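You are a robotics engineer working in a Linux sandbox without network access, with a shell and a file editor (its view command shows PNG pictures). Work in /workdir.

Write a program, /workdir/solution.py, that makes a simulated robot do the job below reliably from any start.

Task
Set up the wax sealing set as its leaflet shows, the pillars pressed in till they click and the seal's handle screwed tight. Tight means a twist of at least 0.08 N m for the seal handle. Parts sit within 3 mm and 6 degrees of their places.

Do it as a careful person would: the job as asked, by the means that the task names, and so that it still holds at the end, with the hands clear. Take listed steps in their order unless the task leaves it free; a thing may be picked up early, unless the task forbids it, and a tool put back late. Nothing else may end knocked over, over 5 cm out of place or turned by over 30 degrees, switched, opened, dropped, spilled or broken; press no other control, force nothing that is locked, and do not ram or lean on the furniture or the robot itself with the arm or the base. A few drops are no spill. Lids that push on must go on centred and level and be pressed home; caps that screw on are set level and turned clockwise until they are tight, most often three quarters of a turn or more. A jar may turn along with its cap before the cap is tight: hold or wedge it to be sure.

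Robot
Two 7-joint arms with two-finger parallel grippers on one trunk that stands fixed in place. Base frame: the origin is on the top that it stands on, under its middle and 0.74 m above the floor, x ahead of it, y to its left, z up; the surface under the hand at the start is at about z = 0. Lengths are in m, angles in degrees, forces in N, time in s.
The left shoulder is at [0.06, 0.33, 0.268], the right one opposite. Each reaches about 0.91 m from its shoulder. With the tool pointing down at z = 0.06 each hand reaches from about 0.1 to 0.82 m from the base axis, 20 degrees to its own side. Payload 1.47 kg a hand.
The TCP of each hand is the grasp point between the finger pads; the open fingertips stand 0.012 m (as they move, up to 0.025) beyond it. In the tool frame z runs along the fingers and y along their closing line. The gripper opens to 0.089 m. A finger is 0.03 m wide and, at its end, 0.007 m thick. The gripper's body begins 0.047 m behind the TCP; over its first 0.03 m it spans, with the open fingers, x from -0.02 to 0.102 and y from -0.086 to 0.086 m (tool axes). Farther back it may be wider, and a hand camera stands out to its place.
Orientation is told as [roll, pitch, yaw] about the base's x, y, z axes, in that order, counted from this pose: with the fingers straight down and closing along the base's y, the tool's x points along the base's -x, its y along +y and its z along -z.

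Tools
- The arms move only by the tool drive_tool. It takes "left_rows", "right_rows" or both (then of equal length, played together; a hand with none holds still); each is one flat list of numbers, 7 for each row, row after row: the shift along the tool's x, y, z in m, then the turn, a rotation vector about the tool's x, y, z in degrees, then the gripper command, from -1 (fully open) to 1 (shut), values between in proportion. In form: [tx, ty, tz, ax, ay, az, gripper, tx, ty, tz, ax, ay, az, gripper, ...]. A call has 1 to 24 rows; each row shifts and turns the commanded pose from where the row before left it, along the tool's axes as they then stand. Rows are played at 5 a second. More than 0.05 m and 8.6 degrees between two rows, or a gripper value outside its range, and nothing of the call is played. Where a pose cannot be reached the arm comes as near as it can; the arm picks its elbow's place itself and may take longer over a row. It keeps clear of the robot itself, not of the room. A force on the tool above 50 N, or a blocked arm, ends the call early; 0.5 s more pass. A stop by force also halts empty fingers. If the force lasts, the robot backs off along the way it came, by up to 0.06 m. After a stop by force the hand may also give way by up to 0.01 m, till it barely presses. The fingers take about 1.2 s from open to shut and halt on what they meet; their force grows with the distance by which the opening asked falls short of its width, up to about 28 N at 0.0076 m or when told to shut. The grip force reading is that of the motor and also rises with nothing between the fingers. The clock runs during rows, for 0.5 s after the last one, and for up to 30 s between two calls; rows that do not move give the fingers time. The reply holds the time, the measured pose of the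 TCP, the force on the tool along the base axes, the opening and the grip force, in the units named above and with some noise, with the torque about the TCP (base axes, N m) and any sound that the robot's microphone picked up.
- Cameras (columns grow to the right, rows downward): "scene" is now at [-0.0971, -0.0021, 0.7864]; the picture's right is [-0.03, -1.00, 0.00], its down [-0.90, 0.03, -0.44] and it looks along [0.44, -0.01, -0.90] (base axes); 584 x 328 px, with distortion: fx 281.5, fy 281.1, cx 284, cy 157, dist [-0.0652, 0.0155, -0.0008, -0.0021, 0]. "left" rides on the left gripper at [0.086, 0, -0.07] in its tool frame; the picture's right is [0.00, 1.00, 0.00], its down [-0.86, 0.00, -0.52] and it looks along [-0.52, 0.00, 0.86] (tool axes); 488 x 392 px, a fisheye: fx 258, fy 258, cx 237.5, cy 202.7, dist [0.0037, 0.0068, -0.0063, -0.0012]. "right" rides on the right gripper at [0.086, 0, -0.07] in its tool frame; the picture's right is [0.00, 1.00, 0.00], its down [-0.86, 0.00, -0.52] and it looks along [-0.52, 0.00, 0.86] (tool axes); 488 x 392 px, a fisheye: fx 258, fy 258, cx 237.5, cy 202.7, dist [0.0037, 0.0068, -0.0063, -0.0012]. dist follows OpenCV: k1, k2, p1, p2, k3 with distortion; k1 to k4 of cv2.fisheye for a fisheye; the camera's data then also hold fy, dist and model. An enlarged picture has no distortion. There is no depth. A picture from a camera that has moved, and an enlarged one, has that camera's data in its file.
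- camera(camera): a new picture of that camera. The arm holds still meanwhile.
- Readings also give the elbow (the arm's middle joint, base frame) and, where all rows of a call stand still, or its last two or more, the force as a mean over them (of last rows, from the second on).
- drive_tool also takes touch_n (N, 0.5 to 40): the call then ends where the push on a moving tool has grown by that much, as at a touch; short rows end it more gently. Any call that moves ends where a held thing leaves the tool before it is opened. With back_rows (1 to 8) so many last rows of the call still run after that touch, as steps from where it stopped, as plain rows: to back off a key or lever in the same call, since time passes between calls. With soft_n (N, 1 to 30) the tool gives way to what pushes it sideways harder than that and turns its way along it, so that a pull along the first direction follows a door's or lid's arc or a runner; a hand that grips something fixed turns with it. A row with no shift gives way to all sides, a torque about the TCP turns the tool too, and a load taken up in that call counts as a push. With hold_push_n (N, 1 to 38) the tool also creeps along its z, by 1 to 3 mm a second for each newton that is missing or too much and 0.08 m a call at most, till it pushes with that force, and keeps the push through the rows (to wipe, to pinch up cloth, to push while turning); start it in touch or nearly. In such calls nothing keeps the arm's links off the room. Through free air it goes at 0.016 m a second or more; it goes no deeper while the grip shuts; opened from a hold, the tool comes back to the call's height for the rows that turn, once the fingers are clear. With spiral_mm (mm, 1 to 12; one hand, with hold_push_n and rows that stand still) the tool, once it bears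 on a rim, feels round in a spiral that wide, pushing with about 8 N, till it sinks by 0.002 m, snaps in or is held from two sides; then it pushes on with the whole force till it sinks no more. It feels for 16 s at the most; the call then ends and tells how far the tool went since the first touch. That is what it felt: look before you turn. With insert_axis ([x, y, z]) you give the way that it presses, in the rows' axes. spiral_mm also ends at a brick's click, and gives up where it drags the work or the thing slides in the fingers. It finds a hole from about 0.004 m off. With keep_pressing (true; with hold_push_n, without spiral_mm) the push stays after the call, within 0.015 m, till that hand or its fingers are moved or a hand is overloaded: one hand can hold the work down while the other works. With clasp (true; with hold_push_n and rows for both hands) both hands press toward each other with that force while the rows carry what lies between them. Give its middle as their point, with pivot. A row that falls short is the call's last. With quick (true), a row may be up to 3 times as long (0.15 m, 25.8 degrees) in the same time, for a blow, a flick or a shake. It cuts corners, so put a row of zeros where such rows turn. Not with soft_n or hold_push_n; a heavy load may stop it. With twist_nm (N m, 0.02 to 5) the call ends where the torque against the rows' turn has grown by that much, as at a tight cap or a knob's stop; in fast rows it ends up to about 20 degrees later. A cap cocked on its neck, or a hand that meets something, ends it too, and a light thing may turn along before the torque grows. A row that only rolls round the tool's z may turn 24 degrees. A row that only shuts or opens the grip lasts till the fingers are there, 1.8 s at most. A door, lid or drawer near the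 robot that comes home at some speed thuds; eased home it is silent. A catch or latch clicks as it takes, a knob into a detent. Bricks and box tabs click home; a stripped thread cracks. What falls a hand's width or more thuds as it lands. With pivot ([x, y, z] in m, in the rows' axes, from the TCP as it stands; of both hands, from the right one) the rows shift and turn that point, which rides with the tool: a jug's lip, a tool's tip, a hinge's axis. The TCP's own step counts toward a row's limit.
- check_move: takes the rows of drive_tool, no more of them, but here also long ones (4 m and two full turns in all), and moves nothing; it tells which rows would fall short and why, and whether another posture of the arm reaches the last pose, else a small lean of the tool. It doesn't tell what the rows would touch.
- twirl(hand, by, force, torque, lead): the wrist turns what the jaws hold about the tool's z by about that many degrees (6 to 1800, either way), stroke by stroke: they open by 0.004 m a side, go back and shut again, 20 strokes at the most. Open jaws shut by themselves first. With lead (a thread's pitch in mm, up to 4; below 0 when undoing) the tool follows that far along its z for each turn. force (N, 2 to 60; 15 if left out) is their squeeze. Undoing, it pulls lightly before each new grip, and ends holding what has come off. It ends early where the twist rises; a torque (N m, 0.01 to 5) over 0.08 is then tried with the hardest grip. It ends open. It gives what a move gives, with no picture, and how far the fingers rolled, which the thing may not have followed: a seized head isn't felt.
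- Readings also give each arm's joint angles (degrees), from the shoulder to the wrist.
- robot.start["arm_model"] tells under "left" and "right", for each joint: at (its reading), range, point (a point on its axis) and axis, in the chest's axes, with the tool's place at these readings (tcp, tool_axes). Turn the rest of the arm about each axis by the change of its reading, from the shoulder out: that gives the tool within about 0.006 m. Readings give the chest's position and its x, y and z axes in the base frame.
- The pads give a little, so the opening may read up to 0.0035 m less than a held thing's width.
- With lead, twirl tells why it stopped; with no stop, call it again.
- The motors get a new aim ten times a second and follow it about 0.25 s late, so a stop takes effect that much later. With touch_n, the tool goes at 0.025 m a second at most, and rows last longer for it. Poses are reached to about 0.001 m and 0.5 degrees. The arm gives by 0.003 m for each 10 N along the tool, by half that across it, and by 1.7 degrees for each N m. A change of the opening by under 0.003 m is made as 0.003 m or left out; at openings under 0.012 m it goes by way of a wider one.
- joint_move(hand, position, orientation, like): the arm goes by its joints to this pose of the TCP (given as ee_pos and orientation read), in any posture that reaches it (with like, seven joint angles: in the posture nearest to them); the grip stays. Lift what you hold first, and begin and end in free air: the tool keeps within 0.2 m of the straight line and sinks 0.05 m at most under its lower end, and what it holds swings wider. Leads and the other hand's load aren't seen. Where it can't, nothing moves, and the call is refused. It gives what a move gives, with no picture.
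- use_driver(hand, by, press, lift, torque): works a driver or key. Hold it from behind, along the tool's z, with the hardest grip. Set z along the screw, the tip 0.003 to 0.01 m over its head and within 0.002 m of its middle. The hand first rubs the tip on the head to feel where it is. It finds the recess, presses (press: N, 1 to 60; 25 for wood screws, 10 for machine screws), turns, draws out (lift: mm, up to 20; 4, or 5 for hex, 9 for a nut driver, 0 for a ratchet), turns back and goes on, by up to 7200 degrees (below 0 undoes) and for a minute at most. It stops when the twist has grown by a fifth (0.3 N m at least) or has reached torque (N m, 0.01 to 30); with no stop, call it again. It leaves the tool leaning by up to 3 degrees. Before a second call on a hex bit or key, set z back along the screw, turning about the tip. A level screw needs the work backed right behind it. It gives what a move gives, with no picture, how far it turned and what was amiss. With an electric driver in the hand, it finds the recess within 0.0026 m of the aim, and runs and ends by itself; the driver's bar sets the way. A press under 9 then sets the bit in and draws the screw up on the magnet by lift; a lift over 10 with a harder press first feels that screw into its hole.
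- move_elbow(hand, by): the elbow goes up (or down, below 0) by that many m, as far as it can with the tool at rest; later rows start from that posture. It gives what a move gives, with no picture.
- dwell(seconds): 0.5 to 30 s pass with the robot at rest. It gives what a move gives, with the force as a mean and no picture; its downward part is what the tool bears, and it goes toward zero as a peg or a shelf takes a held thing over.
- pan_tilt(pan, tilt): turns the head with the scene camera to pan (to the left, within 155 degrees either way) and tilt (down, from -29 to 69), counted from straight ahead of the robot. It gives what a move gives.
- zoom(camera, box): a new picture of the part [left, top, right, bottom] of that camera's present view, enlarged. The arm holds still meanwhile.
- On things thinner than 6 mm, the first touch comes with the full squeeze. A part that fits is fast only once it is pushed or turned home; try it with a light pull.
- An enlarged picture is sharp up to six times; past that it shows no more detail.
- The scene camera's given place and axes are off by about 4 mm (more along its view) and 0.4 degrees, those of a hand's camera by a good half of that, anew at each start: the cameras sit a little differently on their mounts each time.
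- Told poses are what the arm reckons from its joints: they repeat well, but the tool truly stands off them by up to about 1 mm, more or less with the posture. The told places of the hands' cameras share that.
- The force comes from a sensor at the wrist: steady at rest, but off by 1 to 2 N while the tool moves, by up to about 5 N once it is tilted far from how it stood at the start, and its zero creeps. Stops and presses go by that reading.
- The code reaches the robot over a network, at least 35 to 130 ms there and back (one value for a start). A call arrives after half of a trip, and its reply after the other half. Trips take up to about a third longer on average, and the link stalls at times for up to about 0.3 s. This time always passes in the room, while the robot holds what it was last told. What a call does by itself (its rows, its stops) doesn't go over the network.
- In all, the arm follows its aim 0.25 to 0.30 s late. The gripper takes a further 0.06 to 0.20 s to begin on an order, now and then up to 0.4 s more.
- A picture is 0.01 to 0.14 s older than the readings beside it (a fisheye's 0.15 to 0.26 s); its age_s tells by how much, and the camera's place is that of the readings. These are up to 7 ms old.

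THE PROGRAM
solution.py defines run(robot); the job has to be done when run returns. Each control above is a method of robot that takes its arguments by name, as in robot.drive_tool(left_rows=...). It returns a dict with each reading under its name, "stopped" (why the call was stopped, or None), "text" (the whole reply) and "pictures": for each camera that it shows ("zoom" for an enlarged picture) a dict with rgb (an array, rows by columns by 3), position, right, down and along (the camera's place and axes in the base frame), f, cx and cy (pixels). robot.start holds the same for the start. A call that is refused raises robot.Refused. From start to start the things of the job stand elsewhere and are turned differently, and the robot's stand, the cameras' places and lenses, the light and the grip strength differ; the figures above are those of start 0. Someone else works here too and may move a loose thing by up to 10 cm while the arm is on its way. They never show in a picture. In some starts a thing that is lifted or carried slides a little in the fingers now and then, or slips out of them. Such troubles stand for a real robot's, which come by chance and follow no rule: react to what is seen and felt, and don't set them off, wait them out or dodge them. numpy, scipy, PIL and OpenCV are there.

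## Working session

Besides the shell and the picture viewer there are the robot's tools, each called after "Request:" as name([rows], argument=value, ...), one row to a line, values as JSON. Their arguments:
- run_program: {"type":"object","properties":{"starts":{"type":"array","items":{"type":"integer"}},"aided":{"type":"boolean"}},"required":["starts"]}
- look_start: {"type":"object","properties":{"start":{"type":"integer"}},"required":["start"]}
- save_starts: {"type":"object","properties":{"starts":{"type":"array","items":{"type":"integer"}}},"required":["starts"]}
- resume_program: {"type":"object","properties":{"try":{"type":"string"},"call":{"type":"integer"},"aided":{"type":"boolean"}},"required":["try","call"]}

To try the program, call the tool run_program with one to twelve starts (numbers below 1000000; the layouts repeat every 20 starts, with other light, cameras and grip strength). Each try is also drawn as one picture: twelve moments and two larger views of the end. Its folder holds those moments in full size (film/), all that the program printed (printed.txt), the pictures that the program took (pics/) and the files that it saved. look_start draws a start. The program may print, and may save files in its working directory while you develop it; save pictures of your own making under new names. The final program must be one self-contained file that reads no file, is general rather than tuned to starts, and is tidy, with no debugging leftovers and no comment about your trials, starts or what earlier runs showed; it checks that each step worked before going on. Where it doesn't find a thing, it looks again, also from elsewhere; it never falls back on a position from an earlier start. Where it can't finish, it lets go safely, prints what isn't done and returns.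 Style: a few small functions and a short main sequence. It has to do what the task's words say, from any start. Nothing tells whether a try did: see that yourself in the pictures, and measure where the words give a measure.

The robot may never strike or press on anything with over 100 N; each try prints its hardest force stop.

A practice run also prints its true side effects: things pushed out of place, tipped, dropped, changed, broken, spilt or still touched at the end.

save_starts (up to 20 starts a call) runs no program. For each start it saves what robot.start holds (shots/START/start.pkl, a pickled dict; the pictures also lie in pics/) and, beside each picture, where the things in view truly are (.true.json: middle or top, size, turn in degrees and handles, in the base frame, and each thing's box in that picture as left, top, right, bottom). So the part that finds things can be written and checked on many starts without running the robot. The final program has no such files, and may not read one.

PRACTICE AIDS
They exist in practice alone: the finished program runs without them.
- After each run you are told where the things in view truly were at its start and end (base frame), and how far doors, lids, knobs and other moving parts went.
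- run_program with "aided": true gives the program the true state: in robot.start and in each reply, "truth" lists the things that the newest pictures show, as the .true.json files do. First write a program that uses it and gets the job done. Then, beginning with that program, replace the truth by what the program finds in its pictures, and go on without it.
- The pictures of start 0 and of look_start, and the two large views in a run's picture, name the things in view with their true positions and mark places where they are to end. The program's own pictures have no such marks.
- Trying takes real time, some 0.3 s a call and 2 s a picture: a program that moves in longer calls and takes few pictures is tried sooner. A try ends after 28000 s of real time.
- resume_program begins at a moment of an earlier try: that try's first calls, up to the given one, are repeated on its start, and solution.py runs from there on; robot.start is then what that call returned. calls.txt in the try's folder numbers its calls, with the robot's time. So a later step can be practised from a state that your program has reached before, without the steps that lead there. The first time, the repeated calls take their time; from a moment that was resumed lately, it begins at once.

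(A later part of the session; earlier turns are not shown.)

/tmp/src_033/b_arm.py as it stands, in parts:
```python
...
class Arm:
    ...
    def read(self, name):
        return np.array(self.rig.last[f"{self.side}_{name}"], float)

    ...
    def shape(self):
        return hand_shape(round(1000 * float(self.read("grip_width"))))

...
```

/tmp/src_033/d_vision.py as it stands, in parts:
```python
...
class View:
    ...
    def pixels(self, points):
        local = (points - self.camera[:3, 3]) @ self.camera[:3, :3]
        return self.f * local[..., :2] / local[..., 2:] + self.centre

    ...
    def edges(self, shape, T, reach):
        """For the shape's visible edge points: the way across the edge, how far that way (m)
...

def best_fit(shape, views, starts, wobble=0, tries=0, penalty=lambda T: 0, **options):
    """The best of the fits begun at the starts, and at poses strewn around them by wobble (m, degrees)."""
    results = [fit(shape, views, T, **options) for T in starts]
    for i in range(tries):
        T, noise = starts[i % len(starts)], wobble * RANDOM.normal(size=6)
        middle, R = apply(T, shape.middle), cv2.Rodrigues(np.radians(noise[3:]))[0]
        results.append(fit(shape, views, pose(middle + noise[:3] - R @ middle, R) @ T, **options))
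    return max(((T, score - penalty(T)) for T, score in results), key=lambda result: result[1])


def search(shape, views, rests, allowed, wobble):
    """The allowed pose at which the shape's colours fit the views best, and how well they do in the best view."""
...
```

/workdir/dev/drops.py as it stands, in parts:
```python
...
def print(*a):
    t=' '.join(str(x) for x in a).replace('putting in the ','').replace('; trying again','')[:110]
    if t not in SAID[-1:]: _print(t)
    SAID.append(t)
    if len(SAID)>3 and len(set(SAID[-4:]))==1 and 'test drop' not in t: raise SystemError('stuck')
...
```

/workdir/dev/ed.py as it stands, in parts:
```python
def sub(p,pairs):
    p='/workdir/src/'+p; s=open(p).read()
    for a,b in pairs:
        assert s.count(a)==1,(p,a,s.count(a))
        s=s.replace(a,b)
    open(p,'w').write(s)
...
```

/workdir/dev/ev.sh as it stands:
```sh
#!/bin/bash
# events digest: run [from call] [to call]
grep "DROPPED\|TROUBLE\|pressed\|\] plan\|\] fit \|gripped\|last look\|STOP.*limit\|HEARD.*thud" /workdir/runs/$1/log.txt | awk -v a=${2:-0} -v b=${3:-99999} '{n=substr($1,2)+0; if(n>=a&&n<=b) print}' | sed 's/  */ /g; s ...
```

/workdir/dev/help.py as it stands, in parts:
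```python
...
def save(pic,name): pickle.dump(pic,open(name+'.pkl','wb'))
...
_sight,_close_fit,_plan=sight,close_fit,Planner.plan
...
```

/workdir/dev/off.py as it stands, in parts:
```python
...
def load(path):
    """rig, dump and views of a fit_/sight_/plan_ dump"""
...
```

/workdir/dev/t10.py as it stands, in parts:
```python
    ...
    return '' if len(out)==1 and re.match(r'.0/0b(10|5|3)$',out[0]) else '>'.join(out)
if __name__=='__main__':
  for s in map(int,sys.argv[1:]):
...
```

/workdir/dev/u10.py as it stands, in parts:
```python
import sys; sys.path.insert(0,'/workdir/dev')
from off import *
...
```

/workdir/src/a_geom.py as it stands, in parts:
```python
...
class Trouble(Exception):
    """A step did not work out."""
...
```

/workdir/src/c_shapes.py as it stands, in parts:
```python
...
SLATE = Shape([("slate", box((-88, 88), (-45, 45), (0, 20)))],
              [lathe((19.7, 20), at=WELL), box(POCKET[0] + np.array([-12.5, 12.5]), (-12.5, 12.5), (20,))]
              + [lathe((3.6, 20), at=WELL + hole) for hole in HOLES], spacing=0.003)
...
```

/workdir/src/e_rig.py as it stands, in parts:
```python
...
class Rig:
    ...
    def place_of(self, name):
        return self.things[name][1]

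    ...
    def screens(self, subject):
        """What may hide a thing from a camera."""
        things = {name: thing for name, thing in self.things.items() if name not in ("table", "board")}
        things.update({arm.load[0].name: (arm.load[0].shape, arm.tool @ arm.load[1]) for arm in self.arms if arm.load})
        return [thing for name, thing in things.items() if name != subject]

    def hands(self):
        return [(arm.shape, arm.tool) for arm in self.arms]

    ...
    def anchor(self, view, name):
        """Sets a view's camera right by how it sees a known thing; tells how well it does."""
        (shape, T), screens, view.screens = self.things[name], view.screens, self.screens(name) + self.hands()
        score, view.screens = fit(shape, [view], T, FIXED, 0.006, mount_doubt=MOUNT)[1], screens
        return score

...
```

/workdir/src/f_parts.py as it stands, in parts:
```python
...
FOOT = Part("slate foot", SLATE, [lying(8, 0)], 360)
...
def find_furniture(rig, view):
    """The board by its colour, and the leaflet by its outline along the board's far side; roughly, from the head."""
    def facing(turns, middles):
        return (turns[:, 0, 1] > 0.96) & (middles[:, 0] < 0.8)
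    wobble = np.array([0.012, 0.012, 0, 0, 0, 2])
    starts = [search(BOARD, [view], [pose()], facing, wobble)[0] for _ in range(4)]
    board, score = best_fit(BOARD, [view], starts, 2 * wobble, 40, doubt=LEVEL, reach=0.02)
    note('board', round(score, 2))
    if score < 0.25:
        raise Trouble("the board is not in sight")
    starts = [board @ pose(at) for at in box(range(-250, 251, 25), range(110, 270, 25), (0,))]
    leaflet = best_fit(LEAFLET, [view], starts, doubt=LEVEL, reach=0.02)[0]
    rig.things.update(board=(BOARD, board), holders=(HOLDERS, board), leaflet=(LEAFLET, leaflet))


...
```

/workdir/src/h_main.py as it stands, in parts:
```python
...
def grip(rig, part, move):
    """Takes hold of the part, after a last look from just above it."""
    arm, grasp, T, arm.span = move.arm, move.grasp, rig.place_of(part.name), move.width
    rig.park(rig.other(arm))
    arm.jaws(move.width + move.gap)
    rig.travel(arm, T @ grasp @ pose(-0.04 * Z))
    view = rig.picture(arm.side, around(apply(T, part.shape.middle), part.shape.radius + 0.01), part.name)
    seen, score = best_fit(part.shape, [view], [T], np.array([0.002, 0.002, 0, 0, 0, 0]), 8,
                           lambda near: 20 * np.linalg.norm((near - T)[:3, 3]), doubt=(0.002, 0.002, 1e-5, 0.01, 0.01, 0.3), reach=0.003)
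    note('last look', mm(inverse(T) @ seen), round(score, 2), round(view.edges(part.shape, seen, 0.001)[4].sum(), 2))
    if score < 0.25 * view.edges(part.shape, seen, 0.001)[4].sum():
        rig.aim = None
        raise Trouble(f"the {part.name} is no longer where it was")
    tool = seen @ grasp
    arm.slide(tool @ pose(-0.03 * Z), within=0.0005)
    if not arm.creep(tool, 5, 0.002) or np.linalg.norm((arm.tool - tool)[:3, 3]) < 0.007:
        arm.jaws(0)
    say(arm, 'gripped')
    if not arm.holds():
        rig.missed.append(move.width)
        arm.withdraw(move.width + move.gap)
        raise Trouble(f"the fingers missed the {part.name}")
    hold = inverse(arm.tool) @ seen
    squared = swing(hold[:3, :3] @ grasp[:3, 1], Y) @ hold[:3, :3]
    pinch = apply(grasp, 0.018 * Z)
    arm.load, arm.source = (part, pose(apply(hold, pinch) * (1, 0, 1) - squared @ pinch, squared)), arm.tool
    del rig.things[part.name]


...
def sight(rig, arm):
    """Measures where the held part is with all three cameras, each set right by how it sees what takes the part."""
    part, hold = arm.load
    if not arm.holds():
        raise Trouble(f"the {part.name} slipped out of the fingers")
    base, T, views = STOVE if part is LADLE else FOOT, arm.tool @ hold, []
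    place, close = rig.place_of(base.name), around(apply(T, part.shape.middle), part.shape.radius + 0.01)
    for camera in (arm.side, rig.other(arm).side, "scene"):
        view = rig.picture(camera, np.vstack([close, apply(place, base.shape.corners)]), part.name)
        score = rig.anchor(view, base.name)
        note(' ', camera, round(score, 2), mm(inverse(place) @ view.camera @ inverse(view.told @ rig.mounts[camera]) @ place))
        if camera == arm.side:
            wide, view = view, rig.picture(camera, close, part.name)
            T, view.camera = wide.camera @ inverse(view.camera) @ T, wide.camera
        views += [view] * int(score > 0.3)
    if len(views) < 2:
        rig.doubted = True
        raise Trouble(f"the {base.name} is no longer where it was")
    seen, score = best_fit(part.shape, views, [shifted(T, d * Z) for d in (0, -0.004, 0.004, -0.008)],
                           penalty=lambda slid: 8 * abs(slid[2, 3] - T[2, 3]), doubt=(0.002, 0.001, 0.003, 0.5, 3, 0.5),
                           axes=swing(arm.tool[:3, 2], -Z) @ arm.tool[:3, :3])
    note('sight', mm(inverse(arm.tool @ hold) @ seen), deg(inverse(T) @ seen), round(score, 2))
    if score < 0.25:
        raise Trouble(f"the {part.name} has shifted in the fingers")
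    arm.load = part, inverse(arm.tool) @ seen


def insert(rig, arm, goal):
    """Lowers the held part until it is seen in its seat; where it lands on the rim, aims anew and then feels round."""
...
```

View /tmp/a.png

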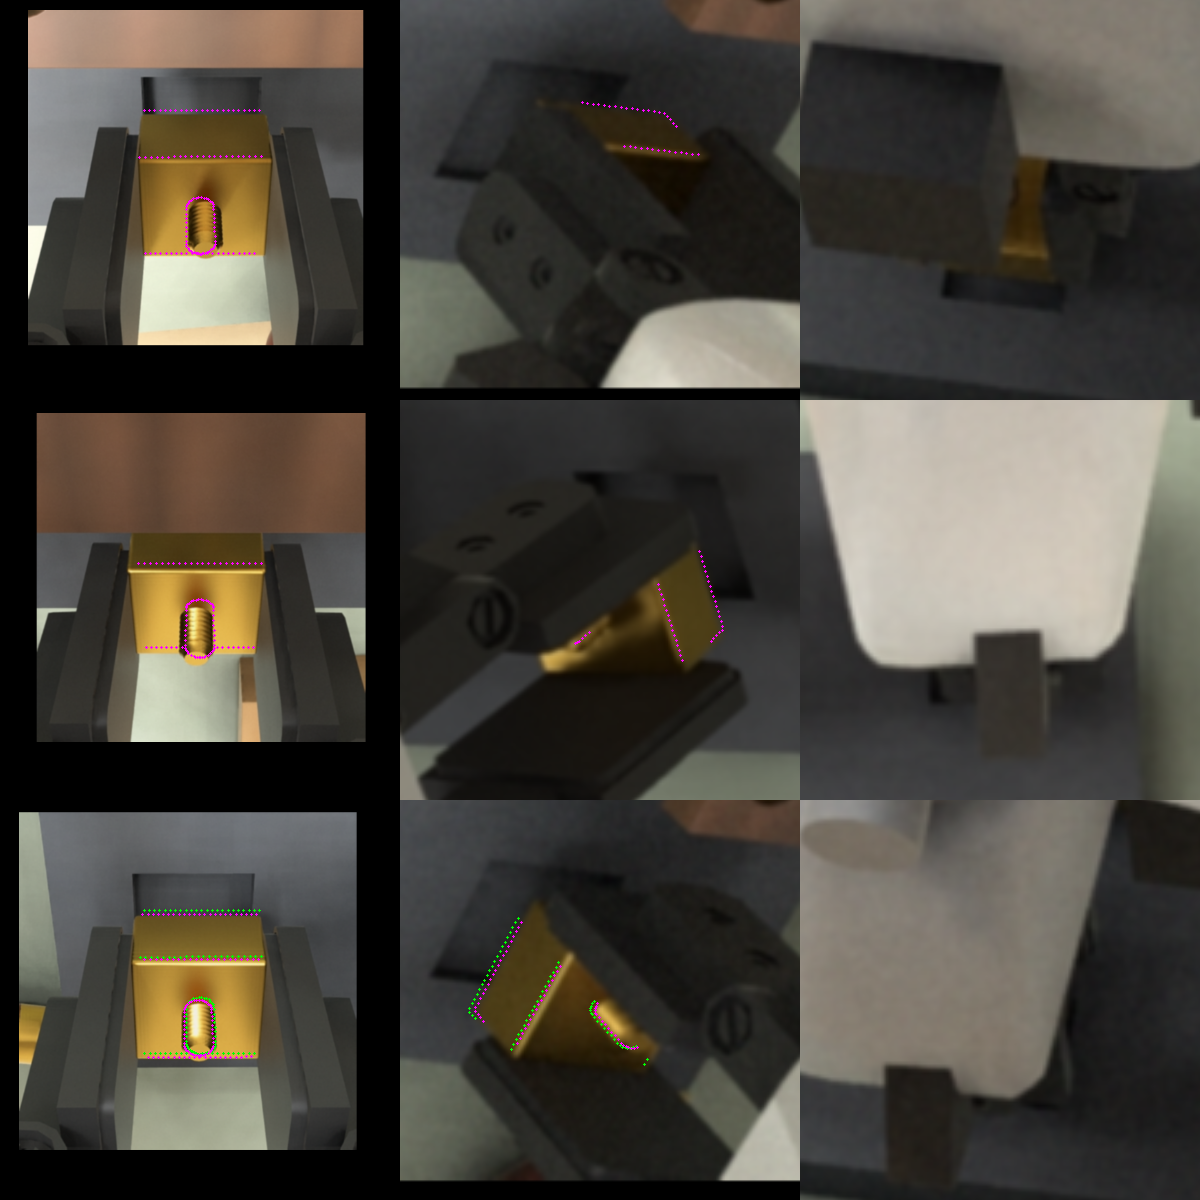

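```bash
cd /workdir; cat > dev/u11.py <<'E'
import sys; sys.path.insert(0,'/workdir/dev')
from off import *
np.set_printoptions(suppress=True,linewidth=200,precision=2)
def replay(f):
    g,D,vs,part=load(f); arm=g.arms[D['side']=='right']; part,hold=arm.load
    it=iter(vs); g.picture=lambda *a,**k: next(it)
    notes=[]; S.note=lambda *a: notes.append(a)
    got=[]; bf=S.best_fit
    def spy(shape,views,starts,*a,**k):
        r=bf(shape,views,starts,*a,**k); got.append((views,starts[0],r)); return r
    S.best_fit=spy
    try: S._sight(g,arm); err=''
    except Trouble as e: err=str(e)[-20:]
    except StopIteration: err='none'
    S.best_fit=bf
    return part,got,err,arm,hold
if __name__=='__main__':
  for f in sorted(sum([glob.glob(f'/workdir/runs/{r}/sight_*.pkl') for r in sys.argv[2:]],[])):
    if not re.search(sys.argv[1],[l for l in pickle.load(open(f,'rb'))['loads'] if l][0][0]): continue
    part,got,err,arm,hold=replay(f)
    if not got: print(f[14:],err); continue
    views,T0,(T,sc)=got[-1]; o=[]
    for v in views:
        _,_,off,cl,sh=v.edges(part.shape,T,0.001); o.append(f"{sh.sum():.1f}:{sh@(cl*np.exp(-(off/0.0005)**2))/max(sh.sum(),1e-6):.2f}")
    print(f[18:-4],part.name[:3],(1000*(T-T0)[:3,3]).round(1),round(sc,2),' '.join(o),err)
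E
python3 dev/u11.py "die|tea" "038*"
```

```text
start22/sight_449 die [ 0.1  0.2 -0.2] 0.43 1.0:0.75 0.6:0.88 0.0:0.00 
start22/sight_455 die [ 0.8 -0.4 -0.2] 0.41 1.0:0.86 0.4:0.92 0.0:0.00 
start22/sight_82 tea [0.9 0.6 1.6] 0.72 1.0:0.80 0.8:0.48 1.0:0.91 
start22/sight_89 tea [-0.6 -0.8 -0.3] 0.62 1.0:0.92 0.5:0.74 0.6:0.95 
start23/sight_483 die [-0.4 -0.8  1.5] 0.21 0.6:0.78 0.0:0.00 ifted in the fingers
start23/sight_522 die [-0.1 -0.9  0.1] 0.52 1.0:0.83 0.8:0.80 0.0:0.00 
start23/sight_529 die [0.1 0.6 0. ] 0.4 1.0:0.82 0.5:0.55 0.0:0.00 
start23/sight_73 tea [-0.3 -0.2  1. ] 0.57 1.0:0.65 0.7:0.67 0.5:0.92 
start23/sight_80 tea [ 0.3  1.  -0.4] 0.54 1.0:0.93 0.5:0.83 0.3:0.97 
start28/sight_440 die [0.3 0.1 0.2] 0.54 1.0:0.82 0.2:0.79 0.7:0.82 
start28/sight_447 die [ 0.  -0.4 -0.6] 0.44 1.0:0.85 0.1:0.31 0.4:0.86 
start28/sight_60 tea [0.5 0.6 1.1] 0.73 1.0:0.57 1.0:0.60 1.0:0.86 
start28/sight_67 tea [-0.4 -0.3 -0.4] 0.65 1.0:0.93 0.5:0.77 0.5:0.96 
start29/sight_540 die [ 2.  -0.4  0.9] 0.66 1.0:0.82 0.7:0.67 0.6:0.83 
start29/sight_547 die [-0.4  0.2 -0.4] 0.54 1.0:0.89 0.4:0.79 0.4:0.70 
start29/sight_81 tea [1.6 0.2 0.9] 0.76 1.0:0.71 1.0:0.72 0.9:0.70 
start29/sight_87 tea [-1.3  0.6 -0.2] 0.58 1.0:0.97 0.6:0.81 0.3:0.64 
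start32/sight_448 die [-0.7  0.6 -1.5] 0.58 1.0:0.70 1.0:0.67 0.4:0.65 
start32/sight_455 die [ 1.1 -0.9 -0.8] 0.38 1.0:0.87 0.5:0.54 0.0:0.00 
start32/sight_72 tea [ 0.6 -0.2  0.8] 0.75 1.0:0.84 1.0:0.79 0.6:0.95 
start32/sight_79 tea [ 0.2 -1.2 -0.4] 0.56 1.0:0.91 0.7:0.84 0.2:0.97 
start33/sight_505 die [  0.8   0.9 -11.1] 0.22 1.0:0.57 0.4:0.07 ifted in the fingers
start33/sight_543 die [-1.2 -1.4 -0.2] 0.48 1.0:0.84 0.6:0.88 0.0:0.00 
start33/sight_550 die [0.4 2.  2. ] 0.47 1.0:0.85 0.7:0.83 0.0:0.00 
start33/sight_557 die [-0.2  0.8  0.3] 0.42 1.0:0.90 0.4:0.91 0.0:0.00 
start33/sight_59 tea [-0.9 -1.   0.1] 0.74 1.0:0.76 0.7:0.61 1.0:0.93 
start33/sight_66 tea [-0.8  0.2 -0.6] 0.61 1.0:0.91 0.4:0.86 0.6:0.93 
```

```bash
cd /workdir; grep -h "^\[50[1-5]\] " runs/038_start33/log.txt | cut -c1-120; grep -h "^\[4\(79\|8[0-3]\)\] " runs/038_start23/log.txt | cut -c1-120; cat runs/038*/log.txt | grep -E "^\[[0-9]+\]   (left|right|scene) " | awk '{print $2, int($3*10)/10}' | sort | uniq -c | tr '\n' ';'; python3 - <<'E'
import sys; sys.path.insert(0,'/workdir/dev')
from off import *
ims=[]
for f in ['038_start33/sight_505.pkl','038_start23/sight_483.pkl']:
    g,D,vs,part=load('/workdir/runs/'+f); v=vs[2]; s=g.anchor(v,FOOT.name); v.screens=g.screens(FOOT.name)+g.hands()
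    im=v.rgb.clip(0,255).astype('uint8').copy(); im=(255*(im/255)**0.6).astype('uint8')
    p,_,off,cl,sh=v.edges(SLATE,g.place_of(FOOT.name),0.0015)
    for (x,y),o,c in zip(v.pixels(p),off,cl): cv2.circle(im,(int(x),int(y)),1,(0,255,0) if c*np.exp(-(o/0.001)**2)>.3 else (255,0,0),-1)
    print(s,sh.sum(),im.shape); ims.append(cv2.resize(im,(640,int(640*im.shape[0]/im.shape[1]))))
h=max(i.shape[0] for i in ims); Image.fromarray(np.hstack([np.pad(i,((0,h-i.shape[0]),(0,0),(0,0))) for i in ims])).save('/tmp/a.png')
E
```

```text
[502]   right 0.25 [-0.   0.   0.2]
[504]   left 0.87 [-0.5 -0.1  0.4]
[505]   scene 0.57 [ 1.9 -0.2 -0.1]
[505] sight [ -0.9   0.7 -10.9] [-1.  -0.  -0.1] 0.22
[505] TROUBLE putting in the die the die has shifted in the fingers
[480]   left 0.16 [-0.1 -0.2 -0.1]
[482]   right 0.9 [-0.3  1.7  0.9]
[483]   scene 0.86 [ 1.  -1.8  2.5]
[483] sight [-0.4 -0.7  1.3] [-2.1  0.  -0.1] 0.21
[483] TROUBLE putting in the die the die has shifted in the fingers
      1 left 0.1;      1 left 0.2;      2 left 0.4;      2 left 0.5;      4 left 0.6;      6 left 0.7;     47 left 0.8;     59 left 0.9;      1 right 0.2;      2 right 0.3;      2 right 0.4;      3 right 0.5;      5 right 0.6;      9 right 0.7;     47 right 0.8;     53 right 0.9;      2 scene 0;      1 scene 0.3;      4 scene 0.4;      4 scene 0.5;      5 scene 0.6;     25 scene 0.7;     54 scene 0.8;     27 scene 0.9;0.8743727062502435 0.9999999999999998 (488, 488, 3)
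0.9029190963814224 0.9999999999999998 (488, 488, 3)
```

View /tmp/a.png

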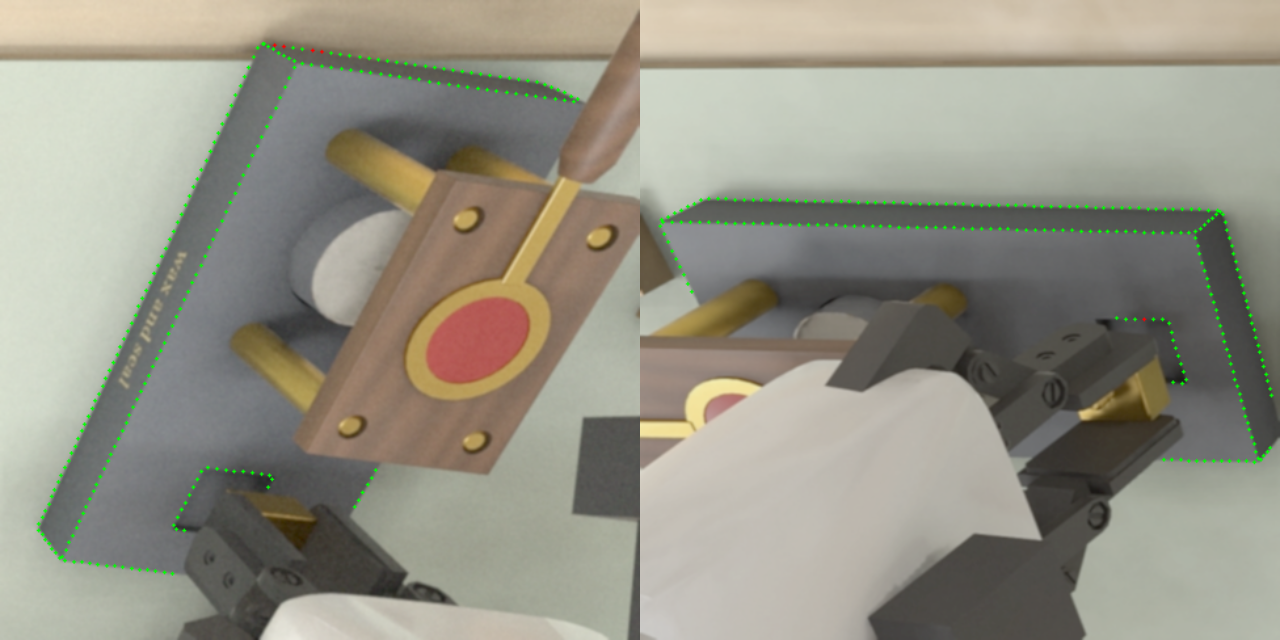

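```bash
cd /workdir; python3 - <<'E'
import sys; sys.path.insert(0,'dev')
from ed import *
sub('d_vision.py',[('''def best_fit(''','''def showing(shape, views, T):
    """How much of the shape's outline the views could bear out."""
    return np.mean([view.edges(shape, T, 0.001)[4].sum() for view in views])


def best_fit(''')])
sub('g_job.py',[("round(view.edges(part.shape, seen, 0.001)[4].sum(), 2))","round(showing(part.shape, [view], seen), 2))"),
("score < 0.25 * view.edges(part.shape, seen, 0.001)[4].sum():","score < 0.25 * showing(part.shape, [view], seen):"),
("views += [view] * int(score > 0.3)","views += [view] * int(score > 0.3 or camera == arm.side)"),
("    if score < 0.25:\n        raise Trouble(f\"the {part.name} has shifted","    if score < 0.33 * showing(part.shape, views, seen):\n        raise Trouble(f\"the {part.name} has shifted")])
E
dev/build.sh dev/none.py; python3 dev/u11.py . "038*" > /tmp/o1; grep "505\|483" /tmp/o1; python3 - <<'E'
import re,collections
d=collections.defaultdict(list)
for l in open('/tmp/o1'):
    p=re.findall(r'(\d\.\d):(\d\.\d\d)',l); n=l.split()[1]
    d[n].append(round(sum(float(a)*float(b) for a,b in p)/sum(float(a) for a,b in p),2))
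    if 'fingers' in l: print(l)
for n in d: print(n,sorted(d[n])[:6],len(d[n]))
E
```

```text
start23/sight_483 die [-0.4 -0.8  1.5] 0.21 0.6:0.78 0.0:0.00 ifted in the fingers
start28/sight_505 han [-0.3  0.  -0.1] 0.68 1.0:0.69 1.0:0.61 1.0:0.54 
start33/sight_505 die [  0.8   0.9 -11.1] 0.22 1.0:0.57 0.4:0.07 ifted in the fingers
start23/sight_483 die [-0.4 -0.8  1.5] 0.21 0.6:0.78 0.0:0.00 ifted in the fingers

start33/sight_505 die [  0.8   0.9 -11.1] 0.22 1.0:0.57 0.4:0.07 ifted in the fingers

pil [0.55, 0.6, 0.61, 0.63, 0.65, 0.65] 55
sto [0.63, 0.64, 0.64, 0.7, 0.7, 0.71] 16
spo [0.63, 0.66, 0.68, 0.72, 0.74, 0.75] 12
die [0.43, 0.68, 0.73, 0.76, 0.78, 0.78] 15
han [0.52, 0.56, 0.59, 0.61, 0.62, 0.64] 12
tea [0.68, 0.71, 0.72, 0.75, 0.78, 0.85] 12Traceback (most recent call last):
  File "<stdin>", line 9, in <module>
  File "/workdir/dev/ed.py", line 4, in sub
    assert s.count(a)==1,(p,a,s.count(a))
           ^^^^^^^^^^^^^
AssertionError: ('/workdir/src/g_job.py', 'round(view.edges(part.shape, seen, 0.001)[4].sum(), 2))', 0)
```

Request:
run_program(starts=[20,21,24,25,26,27,30,31])

```text
start 20: the program ran to its end; ended at 1004 s after 558 calls; force stops 0; side effects: none; picture: runs/039_start20/film.png
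truly, at the start (base frame, m): slate foot middle [0.27, 0.006, 0.018], turned -92.0 degrees; tea light middle [0.174, -0.065, 0.016], turned 78.0 degrees; stove plate middle [0.257, 0.241, 0.02], turned -92.0 degrees; melting spoon middle [0.394, -0.027, 0.015], turned 100.0 degrees; seal die middle [0.198, -0.214, 0.02], turned -129.0 degrees; brass pillar middle [0.357, 0.274, 0.046], turned -92.0 degrees; brass pillar middle [0.356, 0.229, 0.046], turned -92.0 degrees; brass pillar middle [0.355, 0.184, 0.046], turned -92.0 degrees; brass pillar middle [0.354, 0.139, 0.046], turned -92.0 degrees; seal handle middle [0.212, -0.288, 0.019], turned 165.0 degrees; sealing leaflet middle [0.558, 0.049, 0.133], turned -89.0 degrees; sealing project board middle [0.29, 0.006, 0.012], turned -92.0 degrees; painting cloth middle [0.311, 0.507, 0.02], its own corners [[0.293, 0.504, 0.001], [0.252, 0.426, 0.007], [0.356, 0.477, 0.001], [0.405, 0.613, 0.018]], 29% lying open
truly, at the end (base frame, m): slate foot middle [0.27, 0.006, 0.018], turned -92.0 degrees; tea light middle [0.271, 0.04, 0.031], turned 160.0 degrees; stove plate middle [0.272, 0.041, 0.08], turned -92.0 degrees; melting spoon middle [0.272, 0.08, 0.083], turned 88.0 degrees; seal die middle [0.269, -0.051, 0.036], turned 0.0 degrees; brass pillar middle [0.289, 0.008, 0.052], turned -86.0 degrees; brass pillar middle [0.251, 0.009, 0.052], turned -95.0 degrees; brass pillar middle [0.291, 0.072, 0.052], turned -7.0 degrees; brass pillar middle [0.253, 0.073, 0.052], turned -96.0 degrees; seal handle middle [0.269, -0.051, 0.071], turned -95.0 degrees; painting cloth middle [0.311, 0.507, 0.02], its own corners [[0.293, 0.504, 0.001], [0.252, 0.426, 0.007], [0.356, 0.477, 0.001], [0.405, 0.613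, 0.018]], 29% lying open
putting in the die: the die has shifted in the fingers; trying again
The set stands as its leaflet shows.

start 21: the program ran to its end; ended at 992 s after 551 calls; force stops 0; side effects: none; picture: runs/039_start21/film.png
truly, at the start (base frame, m): slate foot middle [0.312, -0.04, 0.018], turned 83.0 degrees; tea light middle [0.207, -0.002, 0.016], turned -116.0 degrees; stove plate middle [0.205, 0.187, 0.02], turned -89.0 degrees; melting spoon middle [0.312, -0.245, 0.023], turned -89.0 degrees; seal die middle [0.165, -0.288, 0.02], turned -121.0 degrees; brass pillar middle [0.305, 0.224, 0.046], turned -89.0 degrees; brass pillar middle [0.306, 0.179, 0.046], turned -89.0 degrees; brass pillar middle [0.306, 0.134, 0.046], turned -89.0 degrees; brass pillar middle [0.307, 0.089, 0.046], turned -89.0 degrees; seal handle middle [0.271, -0.364, 0.015], turned -32.0 degrees; sealing leaflet middle [0.513, 0.016, 0.133], turned -88.0 degrees; sealing project board middle [0.249, -0.047, 0.012], turned -89.0 degrees; painting cloth middle [0.261, 0.457, 0.02], its own corners [[0.243, 0.454, 0.001], [0.202, 0.376, 0.007], [0.306, 0.427, 0.001], [0.355, 0.563, 0.018]], 29% lying open
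truly, at the end (base frame, m): slate foot middle [0.312, -0.04, 0.018], turned 83.0 degrees; tea light middle [0.308, -0.073, 0.031], turned -27.0 degrees; stove plate middle [0.308, -0.073, 0.08], turned -97.0 degrees; melting spoon middle [0.303, -0.112, 0.083], turned -97.0 degrees; seal die middle [0.319, 0.018, 0.036], turned -95.0 degrees; brass pillar middle [0.322, -0.108, 0.052], turned -95.0 degrees; brass pillar middle [0.285, -0.103, 0.052], turned -91.0 degrees; brass pillar middle [0.33, -0.044, 0.052], turned -95.0 degrees; brass pillar middle [0.293, -0.039, 0.052], turned -98.0 degrees; seal handle middle [0.319, 0.018, 0.071], turned -105.0 degrees; painting cloth middle [0.261, 0.457, 0.02], its own corners [[0.243, 0.454, 0.001], [0.202, 0.376, 0.007], [0.306, 0.427, 0.001], [0.355, 0.563, 0.018]], 29% lying open
The set stands as its leaflet shows.

start 24: the program ran to its end; ended at 978 s after 526 calls; force stops 0; side effects: none; picture: runs/039_start24/film.png
truly, at the start (base frame, m): slate foot middle [0.288, 0.031, 0.018], turned -77.0 degrees; tea light middle [0.398, 0.253, 0.016], turned -165.0 degrees; stove plate middle [0.254, 0.26, 0.02], turned -90.0 degrees; melting spoon middle [0.392, -0.172, 0.015], turned 95.0 degrees; seal die middle [0.219, -0.227, 0.02], turned 114.0 degrees; brass pillar middle [0.354, 0.296, 0.046], turned -90.0 degrees; brass pillar middle [0.354, 0.251, 0.046], turned -90.0 degrees; brass pillar middle [0.354, 0.206, 0.046], turned -90.0 degrees; brass pillar middle [0.354, 0.161, 0.046], turned -90.0 degrees; seal handle middle [0.166, -0.06, 0.015], turned -120.0 degrees; sealing leaflet middle [0.539, -0.058, 0.133], turned -93.0 degrees; sealing project board middle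 [0.294, 0.026, 0.012], turned -90.0 degrees; painting cloth middle [0.311, 0.507, 0.02], its own corners [[0.293, 0.504, 0.001], [0.252, 0.426, 0.007], [0.356, 0.477, 0.001], [0.406, 0.613, 0.018]], 29% lying open
truly, at the end (base frame, m): slate foot middle [0.288, 0.031, 0.018], turned -77.0 degrees; tea light middle [0.28, 0.064, 0.031], turned 166.0 degrees; stove plate middle [0.281, 0.064, 0.08], turned 104.0 degrees; melting spoon middle [0.271, 0.102, 0.083], turned 104.0 degrees; seal die middle [0.301, -0.026, 0.036], turned 14.0 degrees; brass pillar middle [0.306, 0.037, 0.052], turned -86.0 degrees; brass pillar middle [0.254, 0.091, 0.052], turned -95.0 degrees; brass pillar middle [0.291, 0.1, 0.052], turned 1.0 degrees; brass pillar middle [0.269, 0.029, 0.052], turned -91.0 degrees; seal handle middle [0.301, -0.026, 0.071], turned 67.0 degrees; painting cloth middle [0.311, 0.507, 0.02], its own corners [[0.293, 0.504, 0.001], [0.252, 0.426, 0.007], [0.356, 0.477, 0.001], [0.406, 0.613, 0.018]], 29% lying open
The set stands as its leaflet shows.

start 25: the program ran to its end; ended at 1469 s after 694 calls; force stops 0; side effects: none; picture: runs/039_start25/film.png
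truly, at the start (base frame, m): slate foot middle [0.288, 0.094, 0.018], turned -9.0 degrees; tea light middle [0.234, 0.197, 0.016], turned -85.0 degrees; stove plate middle [0.254, 0.31, 0.02], turned -90.0 degrees; melting spoon middle [0.374, -0.134, 0.015], turned 170.0 degrees; seal die middle [0.204, -0.096, 0.02], turned -9.0 degrees; brass pillar middle [0.354, 0.346, 0.046], turned -90.0 degrees; brass pillar middle [0.354, 0.301, 0.046], turned -90.0 degrees; brass pillar middle [0.354, 0.256, 0.046], turned -90.0 degrees; brass pillar middle [0.354, 0.211, 0.046], turned -90.0 degrees; seal handle middle [0.18, -0.041, 0.019], turned -89.0 degrees; sealing leaflet middle [0.548, 0.063, 0.133], turned -90.0 degrees; painting cloth middle [0.311, 0.557, 0.02], its own corners [[0.293, 0.554, 0.001], [0.252, 0.476, 0.007], [0.356, 0.527, 0.001], [0.406, 0.663, 0.018]], 29% lying open; sealing project board middle [0.294, 0.076, 0.012], turned -90.0 degrees; address label middle [0.287, 0.782, 0.075], turned -90.0 degrees; label feeder middle [0.325, 0.782, 0.038], turned -90.0 degrees
truly, at the end (base frame, m): slate foot middle [0.288, 0.094, 0.018], turned -9.0 degrees; tea light middle [0.255, 0.1, 0.031], turned -160.0 degrees; stove plate middle [0.255, 0.1, 0.08], turned 171.0 degrees; melting spoon middle [0.215, 0.106, 0.083], turned 171.0 degrees; seal die middle [0.345, 0.085, 0.036], turned 83.0 degrees; brass pillar middle [0.22, 0.086, 0.052], turned -165.0 degrees; brass pillar middle [0.283, 0.076, 0.052], turned -170.0 degrees; brass pillar middle [0.289, 0.113, 0.052], turned -84.0 degrees; brass pillar middle [0.226, 0.123, 0.052], turned -171.0 degrees; seal handle middle [0.345, 0.085, 0.071], turned -82.0 degrees; painting cloth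 middle [0.311, 0.557, 0.02], its own corners [[0.293, 0.554, 0.001], [0.252, 0.476, 0.007], [0.356, 0.527, 0.001], [0.406, 0.663, 0.018]], 29% lying open
putting in the tea light: the tea light is no longer where it was; trying again
putting in the spoon: the right hand was stopped: stopped in row 5 (right hand): the held thing left the tool; the commanded pose is now the measured one; trying again
The set stands as its leaflet shows.

start 26: the program ran to its end; ended at 1001 s after 554 calls; force stops 0; side effects: none; picture: runs/039_start26/film.png
truly, at the start (base frame, m): slate foot middle [0.272, -0.008, 0.018], turned 90.0 degrees; tea light middle [0.244, 0.158, 0.016], turned -90.0 degrees; stove plate middle [0.243, 0.252, 0.02], turned -90.0 degrees; melting spoon middle [0.352, -0.182, 0.026], turned -161.0 degrees; seal die middle [0.33, -0.286, 0.02], turned 57.0 degrees; brass pillar middle [0.343, 0.289, 0.046], turned -90.0 degrees; brass pillar middle [0.343, 0.244, 0.046], turned -90.0 degrees; brass pillar middle [0.343, 0.199, 0.046], turned -90.0 degrees; brass pillar middle [0.344, 0.154, 0.046], turned -90.0 degrees; seal handle middle [0.2, -0.207, 0.019], turned 177.0 degrees; sealing leaflet middle [0.548, -0.042, 0.133], turned -94.0 degrees; sealing project board middle [0.284, 0.018, 0.012], turned -90.0 degrees; painting cloth middle [0.311, 0.507, 0.02], its own corners [[0.293, 0.504, 0.001], [0.252, 0.426, 0.007], [0.356, 0.477, 0.001], [0.405, 0.613, 0.018]], 29% lying open
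truly, at the end (base frame, m): slate foot middle [0.272, -0.008, 0.018], turned 90.0 degrees; tea light middle [0.273, -0.042, 0.031], turned 178.0 degrees; stove plate middle [0.273, -0.042, 0.08], turned 90.0 degrees; melting spoon middle [0.274, -0.082, 0.083], turned -90.0 degrees; seal die middle [0.272, 0.05, 0.036], turned 2.0 degrees; brass pillar middle [0.254, -0.074, 0.052], turned -95.0 degrees; brass pillar middle [0.253, -0.01, 0.052], turned -83.0 degrees; brass pillar middle [0.291, -0.01, 0.052], turned -76.0 degrees; brass pillar middle [0.292, -0.074, 0.052], turned -93.0 degrees; seal handle middle [0.272, 0.05, 0.071], turned 0.0 degrees; painting cloth middle [0.311, 0.507, 0.02], its own corners [[0.293, 0.504, 0.001], [0.252, 0.426, 0.007], [0.356, 0.477, 0.001], [0.405, 0.613, 0.018]], 29% lying open
The set stands as its leaflet shows.

start 27: the program ran to its end; ended at 1031 s after 536 calls; force stops 0; side effects: none; picture: runs/039_start27/film.png
truly, at the start (base frame, m): slate foot middle [0.359, -0.031, 0.018], turned 76.0 degrees; tea light middle [0.35, 0.285, 0.014], turned -93.0 degrees; stove plate middle [0.25, 0.201, 0.02], turned -89.0 degrees; melting spoon middle [0.359, -0.231, 0.023], turned -89.0 degrees; seal die middle [0.205, -0.322, 0.02], turned -153.0 degrees; brass pillar middle [0.349, 0.239, 0.046], turned -89.0 degrees; brass pillar middle [0.35, 0.194, 0.046], turned -89.0 degrees; brass pillar middle [0.351, 0.149, 0.046], turned -89.0 degrees; brass pillar middle [0.352, 0.104, 0.046], turned -89.0 degrees; seal handle middle [0.317, -0.345, 0.017], turned -47.0 degrees; sealing leaflet middle [0.537, 0.021, 0.133], turned -91.0 degrees; sealing project board middle [0.295,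 -0.032, 0.012], turned -89.0 degrees; painting cloth middle [0.311, 0.457, 0.02], its own corners [[0.293, 0.454, 0.001], [0.252, 0.376, 0.007], [0.356, 0.427, 0.001], [0.405, 0.563, 0.018]], 29% lying open
truly, at the end (base frame, m): slate foot middle [0.359, -0.031, 0.018], turned 76.0 degrees; tea light middle [0.35, -0.064, 0.031], turned 177.0 degrees; stove plate middle [0.351, -0.063, 0.08], turned -104.0 degrees; melting spoon middle [0.341, -0.102, 0.083], turned -104.0 degrees; seal die middle [0.373, 0.025, 0.036], turned -104.0 degrees; brass pillar middle [0.377, -0.037, 0.052], turned -86.0 degrees; brass pillar middle [0.325, -0.09, 0.052], turned -171.0 degrees; brass pillar middle [0.361, -0.099, 0.052], turned -85.0 degrees; brass pillar middle [0.34, -0.028, 0.052], turned 9.0 degrees; seal handle middle [0.373, 0.025, 0.071], turned 57.0 degrees; painting cloth middle [0.311, 0.457, 0.02], its own corners [[0.293, 0.454, 0.001], [0.252, 0.376, 0.007], [0.356, 0.427, 0.001], [0.405, 0.563, 0.018]], 29% lying open
The set stands as its leaflet shows.

start 30: the program ran to its end; ended at 870 s after 480 calls; force stops 0; side effects: none; picture: runs/039_start30/film.png
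truly, at the start (base frame, m): slate foot middle [0.326, -0.04, 0.018], turned -89.0 degrees; tea light middle [0.404, 0.286, 0.013], turned -140.0 degrees; stove plate middle [0.3, 0.193, 0.02], turned -89.0 degrees; melting spoon middle [0.453, 0.015, 0.015], turned 81.0 degrees; seal die middle [0.253, -0.187, 0.02], turned -113.0 degrees; brass pillar middle [0.399, 0.232, 0.046], turned -89.0 degrees; brass pillar middle [0.4, 0.187, 0.046], turned -89.0 degrees; brass pillar middle [0.401, 0.142, 0.046], turned -89.0 degrees; brass pillar middle [0.402, 0.097, 0.046], turned -89.0 degrees; seal handle middle [0.304, -0.214, 0.019], turned -147.0 degrees; sealing leaflet middle [0.609, 0.023, 0.133], turned -87.0 degrees; sealing project board middle [0.346, -0.04, 0.012], turned -89.0 degrees; painting cloth middle [0.361, 0.457, 0.02], its own corners [[0.343, 0.454, 0.001], [0.302, 0.376, 0.007], [0.406, 0.427, 0.001], [0.456, 0.563, 0.018]], 29% lying open
truly, at the end (base frame, m): slate foot middle [0.326, -0.04, 0.018], turned -89.0 degrees; tea light middle [0.325, -0.007, 0.031], turned 134.0 degrees; stove plate middle [0.325, -0.006, 0.08], turned -88.0 degrees; melting spoon middle [0.323, 0.033, 0.083], turned 91.0 degrees; seal die middle [0.327, -0.098, 0.036], turned 3.0 degrees; brass pillar middle [0.343, 0.026, 0.052], turned -82.0 degrees; brass pillar middle [0.305, 0.025, 0.052], turned -94.0 degrees; brass pillar middle [0.307, -0.039, 0.052], turned -81.0 degrees; brass pillar middle [0.345, -0.038, 0.052], turned 90.0 degrees; seal handle middle [0.327, -0.098, 0.071], turned 64.0 degrees; painting cloth middle [0.361, 0.457, 0.02], its own corners [[0.343, 0.454, 0.001], [0.302, 0.376, 0.007], [0.406, 0.427, 0.001], [0.456, 0.563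, 0.018]], 29% lying open
The set stands as its leaflet shows.

start 31: the program ran to its end; ended at 1206 s after 644 calls; force stops 0; side effects: none; picture: runs/039_start31/film.png
truly, at the start (base frame, m): slate foot middle [0.255, -0.12, 0.018], turned 143.0 degrees; tea light middle [0.211, 0.049, 0.016], turned -91.0 degrees; stove plate middle [0.212, 0.143, 0.02], turned -91.0 degrees; melting spoon middle [0.306, -0.292, 0.023], turned -91.0 degrees; seal die middle [0.194, -0.389, 0.02], turned -158.0 degrees; brass pillar middle [0.313, 0.177, 0.046], turned -91.0 degrees; brass pillar middle [0.312, 0.132, 0.046], turned -91.0 degrees; brass pillar middle [0.312, 0.087, 0.046], turned -91.0 degrees; brass pillar middle [0.311, 0.042, 0.046], turned -91.0 degrees; seal handle middle [0.196, -0.297, 0.019], turned 134.0 degrees; sealing leaflet middle [0.505, -0.11, 0.133], turned -91.0 degrees; sealing project board middle [0.249, -0.092, 0.012], turned -91.0 degrees
truly, at the end (base frame, m): slate foot middle [0.255, -0.12, 0.018], turned 143.0 degrees; tea light middle [0.282, -0.141, 0.031], turned -17.0 degrees; stove plate middle [0.282, -0.14, 0.08], turned 143.0 degrees; melting spoon middle [0.314, -0.164, 0.083], turned -37.0 degrees; seal die middle [0.208, -0.085, 0.036], turned -36.0 degrees; brass pillar middle [0.296, -0.175, 0.052], turned -102.0 degrees; brass pillar middle [0.268, -0.106, 0.052], turned 87.0 degrees; brass pillar middle [0.245, -0.137, 0.052], turned 71.0 degrees; brass pillar middle [0.319, -0.145, 0.052], turned -104.0 degrees; seal handle middle [0.208, -0.085, 0.071], turned -100.0 degrees; painting cloth middle [0.261, 0.407, 0.02], its own corners [[0.243, 0.404, 0.001], [0.202,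 0.326, 0.007], [0.306, 0.377, 0.001], [0.355, 0.513, 0.018]], 29% lying open; sealing leaflet middle [0.505, -0.11, 0.133], turned -91.0 degrees; address label middle [0.237, 0.632, 0.075], turned -90.0 degrees
putting in the tea light: the tea light is no longer where it was; trying again
putting in the die: the die has shifted in the fingers; trying again
The set stands as its leaflet shows.
```

```bash
cd /workdir; grep -c "def showing" src/d_vision.py; grep -n "last look" -A2 src/g_job.py | tail -4; python3 - <<'E'
import sys; sys.path.insert(0,'dev')
from ed import *
s=open('src/g_job.py').read()
if 'showing(' not in s:
    assert s.count("view.edges(part.shape, seen, 0.001)[4].sum()")==2
    open('src/g_job.py','w').write(s.replace("view.edges(part.shape, seen, 0.001)[4].sum()","showing(part.shape, [view], seen)"))
    sub('g_job.py',[("views += [view] * int(score > 0.3)","views += [view] * int(score > 0.3 or camera == arm.side)"),
    ("    if score < 0.25:\n        raise Trouble(f\"the {part.name} has shifted","    if score < 0.33 * showing(part.shape, views, seen):\n        raise Trouble(f\"the {part.name} has shifted")])
E
grep -n "showing\|camera == arm.side" src/g_job.py | cut -c1-150; dev/build.sh dev/none.py; python3 dev/u11.py die "038_start[23]3" 039_start20 039_start31; dev/ev.sh 039_start25 | grep -B3 -A7 TROUBLE
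```

```text
1
start23/sight_483 die [-0.4 -0.8  1.5] 0.21 0.6:0.78 0.0:0.00 ifted in the fingers
start23/sight_522 die [-0.1 -0.9  0.1] 0.52 1.0:0.83 0.8:0.80 0.0:0.00 
start23/sight_529 die [0.1 0.6 0. ] 0.4 1.0:0.82 0.5:0.55 0.0:0.00 
start33/sight_505 die [  0.8   0.9 -11.1] 0.22 1.0:0.57 0.4:0.07 ifted in the fingers
start33/sight_543 die [-1.2 -1.4 -0.2] 0.48 1.0:0.84 0.6:0.88 0.0:0.00 
start33/sight_550 die [0.4 2.  2. ] 0.47 1.0:0.85 0.7:0.83 0.0:0.00 
start33/sight_557 die [-0.2  0.8  0.3] 0.42 1.0:0.90 0.4:0.91 0.0:0.00 
start20/sight_412 die [-0.4 -1.   1.6] 0.23 0.6:0.74 0.0:0.00 ifted in the fingers
start20/sight_461 die [-0.5  0.1 -0.2] 0.55 1.0:0.86 0.4:0.49 0.6:0.86 
start20/sight_468 die [0.7 0.  0.1] 0.43 1.0:0.90 0.2:0.38 0.3:0.92 
start31/sight_497 die [-2.7  2.3 -3.5] 0.42 1.0:0.67 0.9:0.26 0.4:0.74 
start31/sight_503 die [-0.3 -0.4 -0.5] 0.13 0.6:0.40 0.0:0.00 ifted in the fingers
start31/sight_541 die [0.7 0.3 0.3] 0.3 1.0:0.88 0.0:0.00 0.0:0.00 
start31/sight_548 die [-0.7 -0.1 -0.6] 0.3 1.0:0.90 0.0:0.00 0.0:0.00 
[41] fit tea light [234.1 196. 8.5] 0.0 0.73
[41] plan right True [0. 0. 31.2] [0. 0. -30.] 0.038 0.018 [254.5 98.4 23.]
[44] last look [0.1 -0.1 -0.] 0.01 1.0
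[44] TROUBLE tea light the tea light is no longer where it was
[56] fit tea light [233.5 198.5 12.9] 16.8 0.01
[69] fit tea light [291.1 171.3 8.6] 0.0 0.8
[69] plan right True [0. 0. 31.2] [0. 0. 30.] 0.038 0.018 [254.5 98.4 23.]
[72] last look [0.9 0.3 0.] 0.81 1.0
[76] gripped [0.2913, 0.1706, 0.0388] w 0.0372 F [-0.2, 0.2, 0.0]
[98] fit tea light [254.6 99.2 24.] 0.0 0.97
[105] fit pillar 1 [354.7 345.9 16.3] 0.0 0.7
--
[407] last look [0.3 0. 0.] 0.85 1.0
[411] gripped [0.3735, -0.1973, 0.0366] w 0.0127 F [0.2, 0.0, 0.2]
[414] HEARD ['heard: thud'] drive_tool
[414] TROUBLE spoon the right hand was stopped: stopped in row 5 (right hand): the held thing left the tool; the commanded pose is now 
[420] fit spoon [310.5 -162. 9.5] 3.9 0.57
[427] fit spoon [310.5 -162.2 9.4] 4.1 0.79
[439] fit spoon [310. -162.6 8.5] 4.1 0.84
[439] plan left True [71. 0. 33.] [0. 0. 0.] 0.012 0.018 [254.5 98.4 73.8]
[448] last look [0.6 -0.8 0.] 0.77 1.0
[452] gripped [0.3833, -0.1743, 0.0361] w 0.0127 F [-0.1, 0.4, -0.4]
[482] fit spoon [254.8 98.9 74.4] 0.0 0.87Traceback (most recent call last):
  File "<stdin>", line 5, in <module>
AssertionError
```

```bash
cd /workdir; ls -la src; grep -n "last look\|score <\|views += " src/g_job.py src/h_main.py | cut -c1-190; grep -n "^def \|^class " src/g_job.py | tail -5
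```

```text
total 88
drwxr-xr-x 2 agent agent  4096 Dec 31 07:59 .
drwxr-xr-x 8 agent agent  4096 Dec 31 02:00 ..
-rw-r--r-- 1 agent agent  2142 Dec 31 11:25 a_geom.py
-rw-r--r-- 1 agent agent  7918 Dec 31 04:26 b_arm.py
-rw-r--r-- 1 agent agent  7962 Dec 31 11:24 c_shapes.py
-rw-r--r-- 1 agent agent 10336 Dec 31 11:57 d_vision.py
-rw-r--r-- 1 agent agent  9499 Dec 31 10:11 e_rig.py
-rw-r--r-- 1 agent agent 13549 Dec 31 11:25 f_parts.py
-rw-r--r-- 1 agent agent  7363 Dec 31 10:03 g_job.py
-rw-r--r-- 1 agent agent 11068 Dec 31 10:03 h_main.py
src/h_main.py:6:    """Takes hold of the part, after a last look from just above it."""
src/h_main.py:14:    note('last look', mm(inverse(T) @ seen), round(score, 2), round(view.edges(part.shape, seen, 0.001)[4].sum(), 2))
src/h_main.py:15:    if score < 0.25 * view.edges(part.shape, seen, 0.001)[4].sum():
src/h_main.py:54:        views += [view] * int(score > 0.3)
src/h_main.py:62:    if score < 0.25:
15:class Move:
24:def grasps(part, ends, bites, sides):
38:def free_spots(rig, part):
54:class Planner:
```

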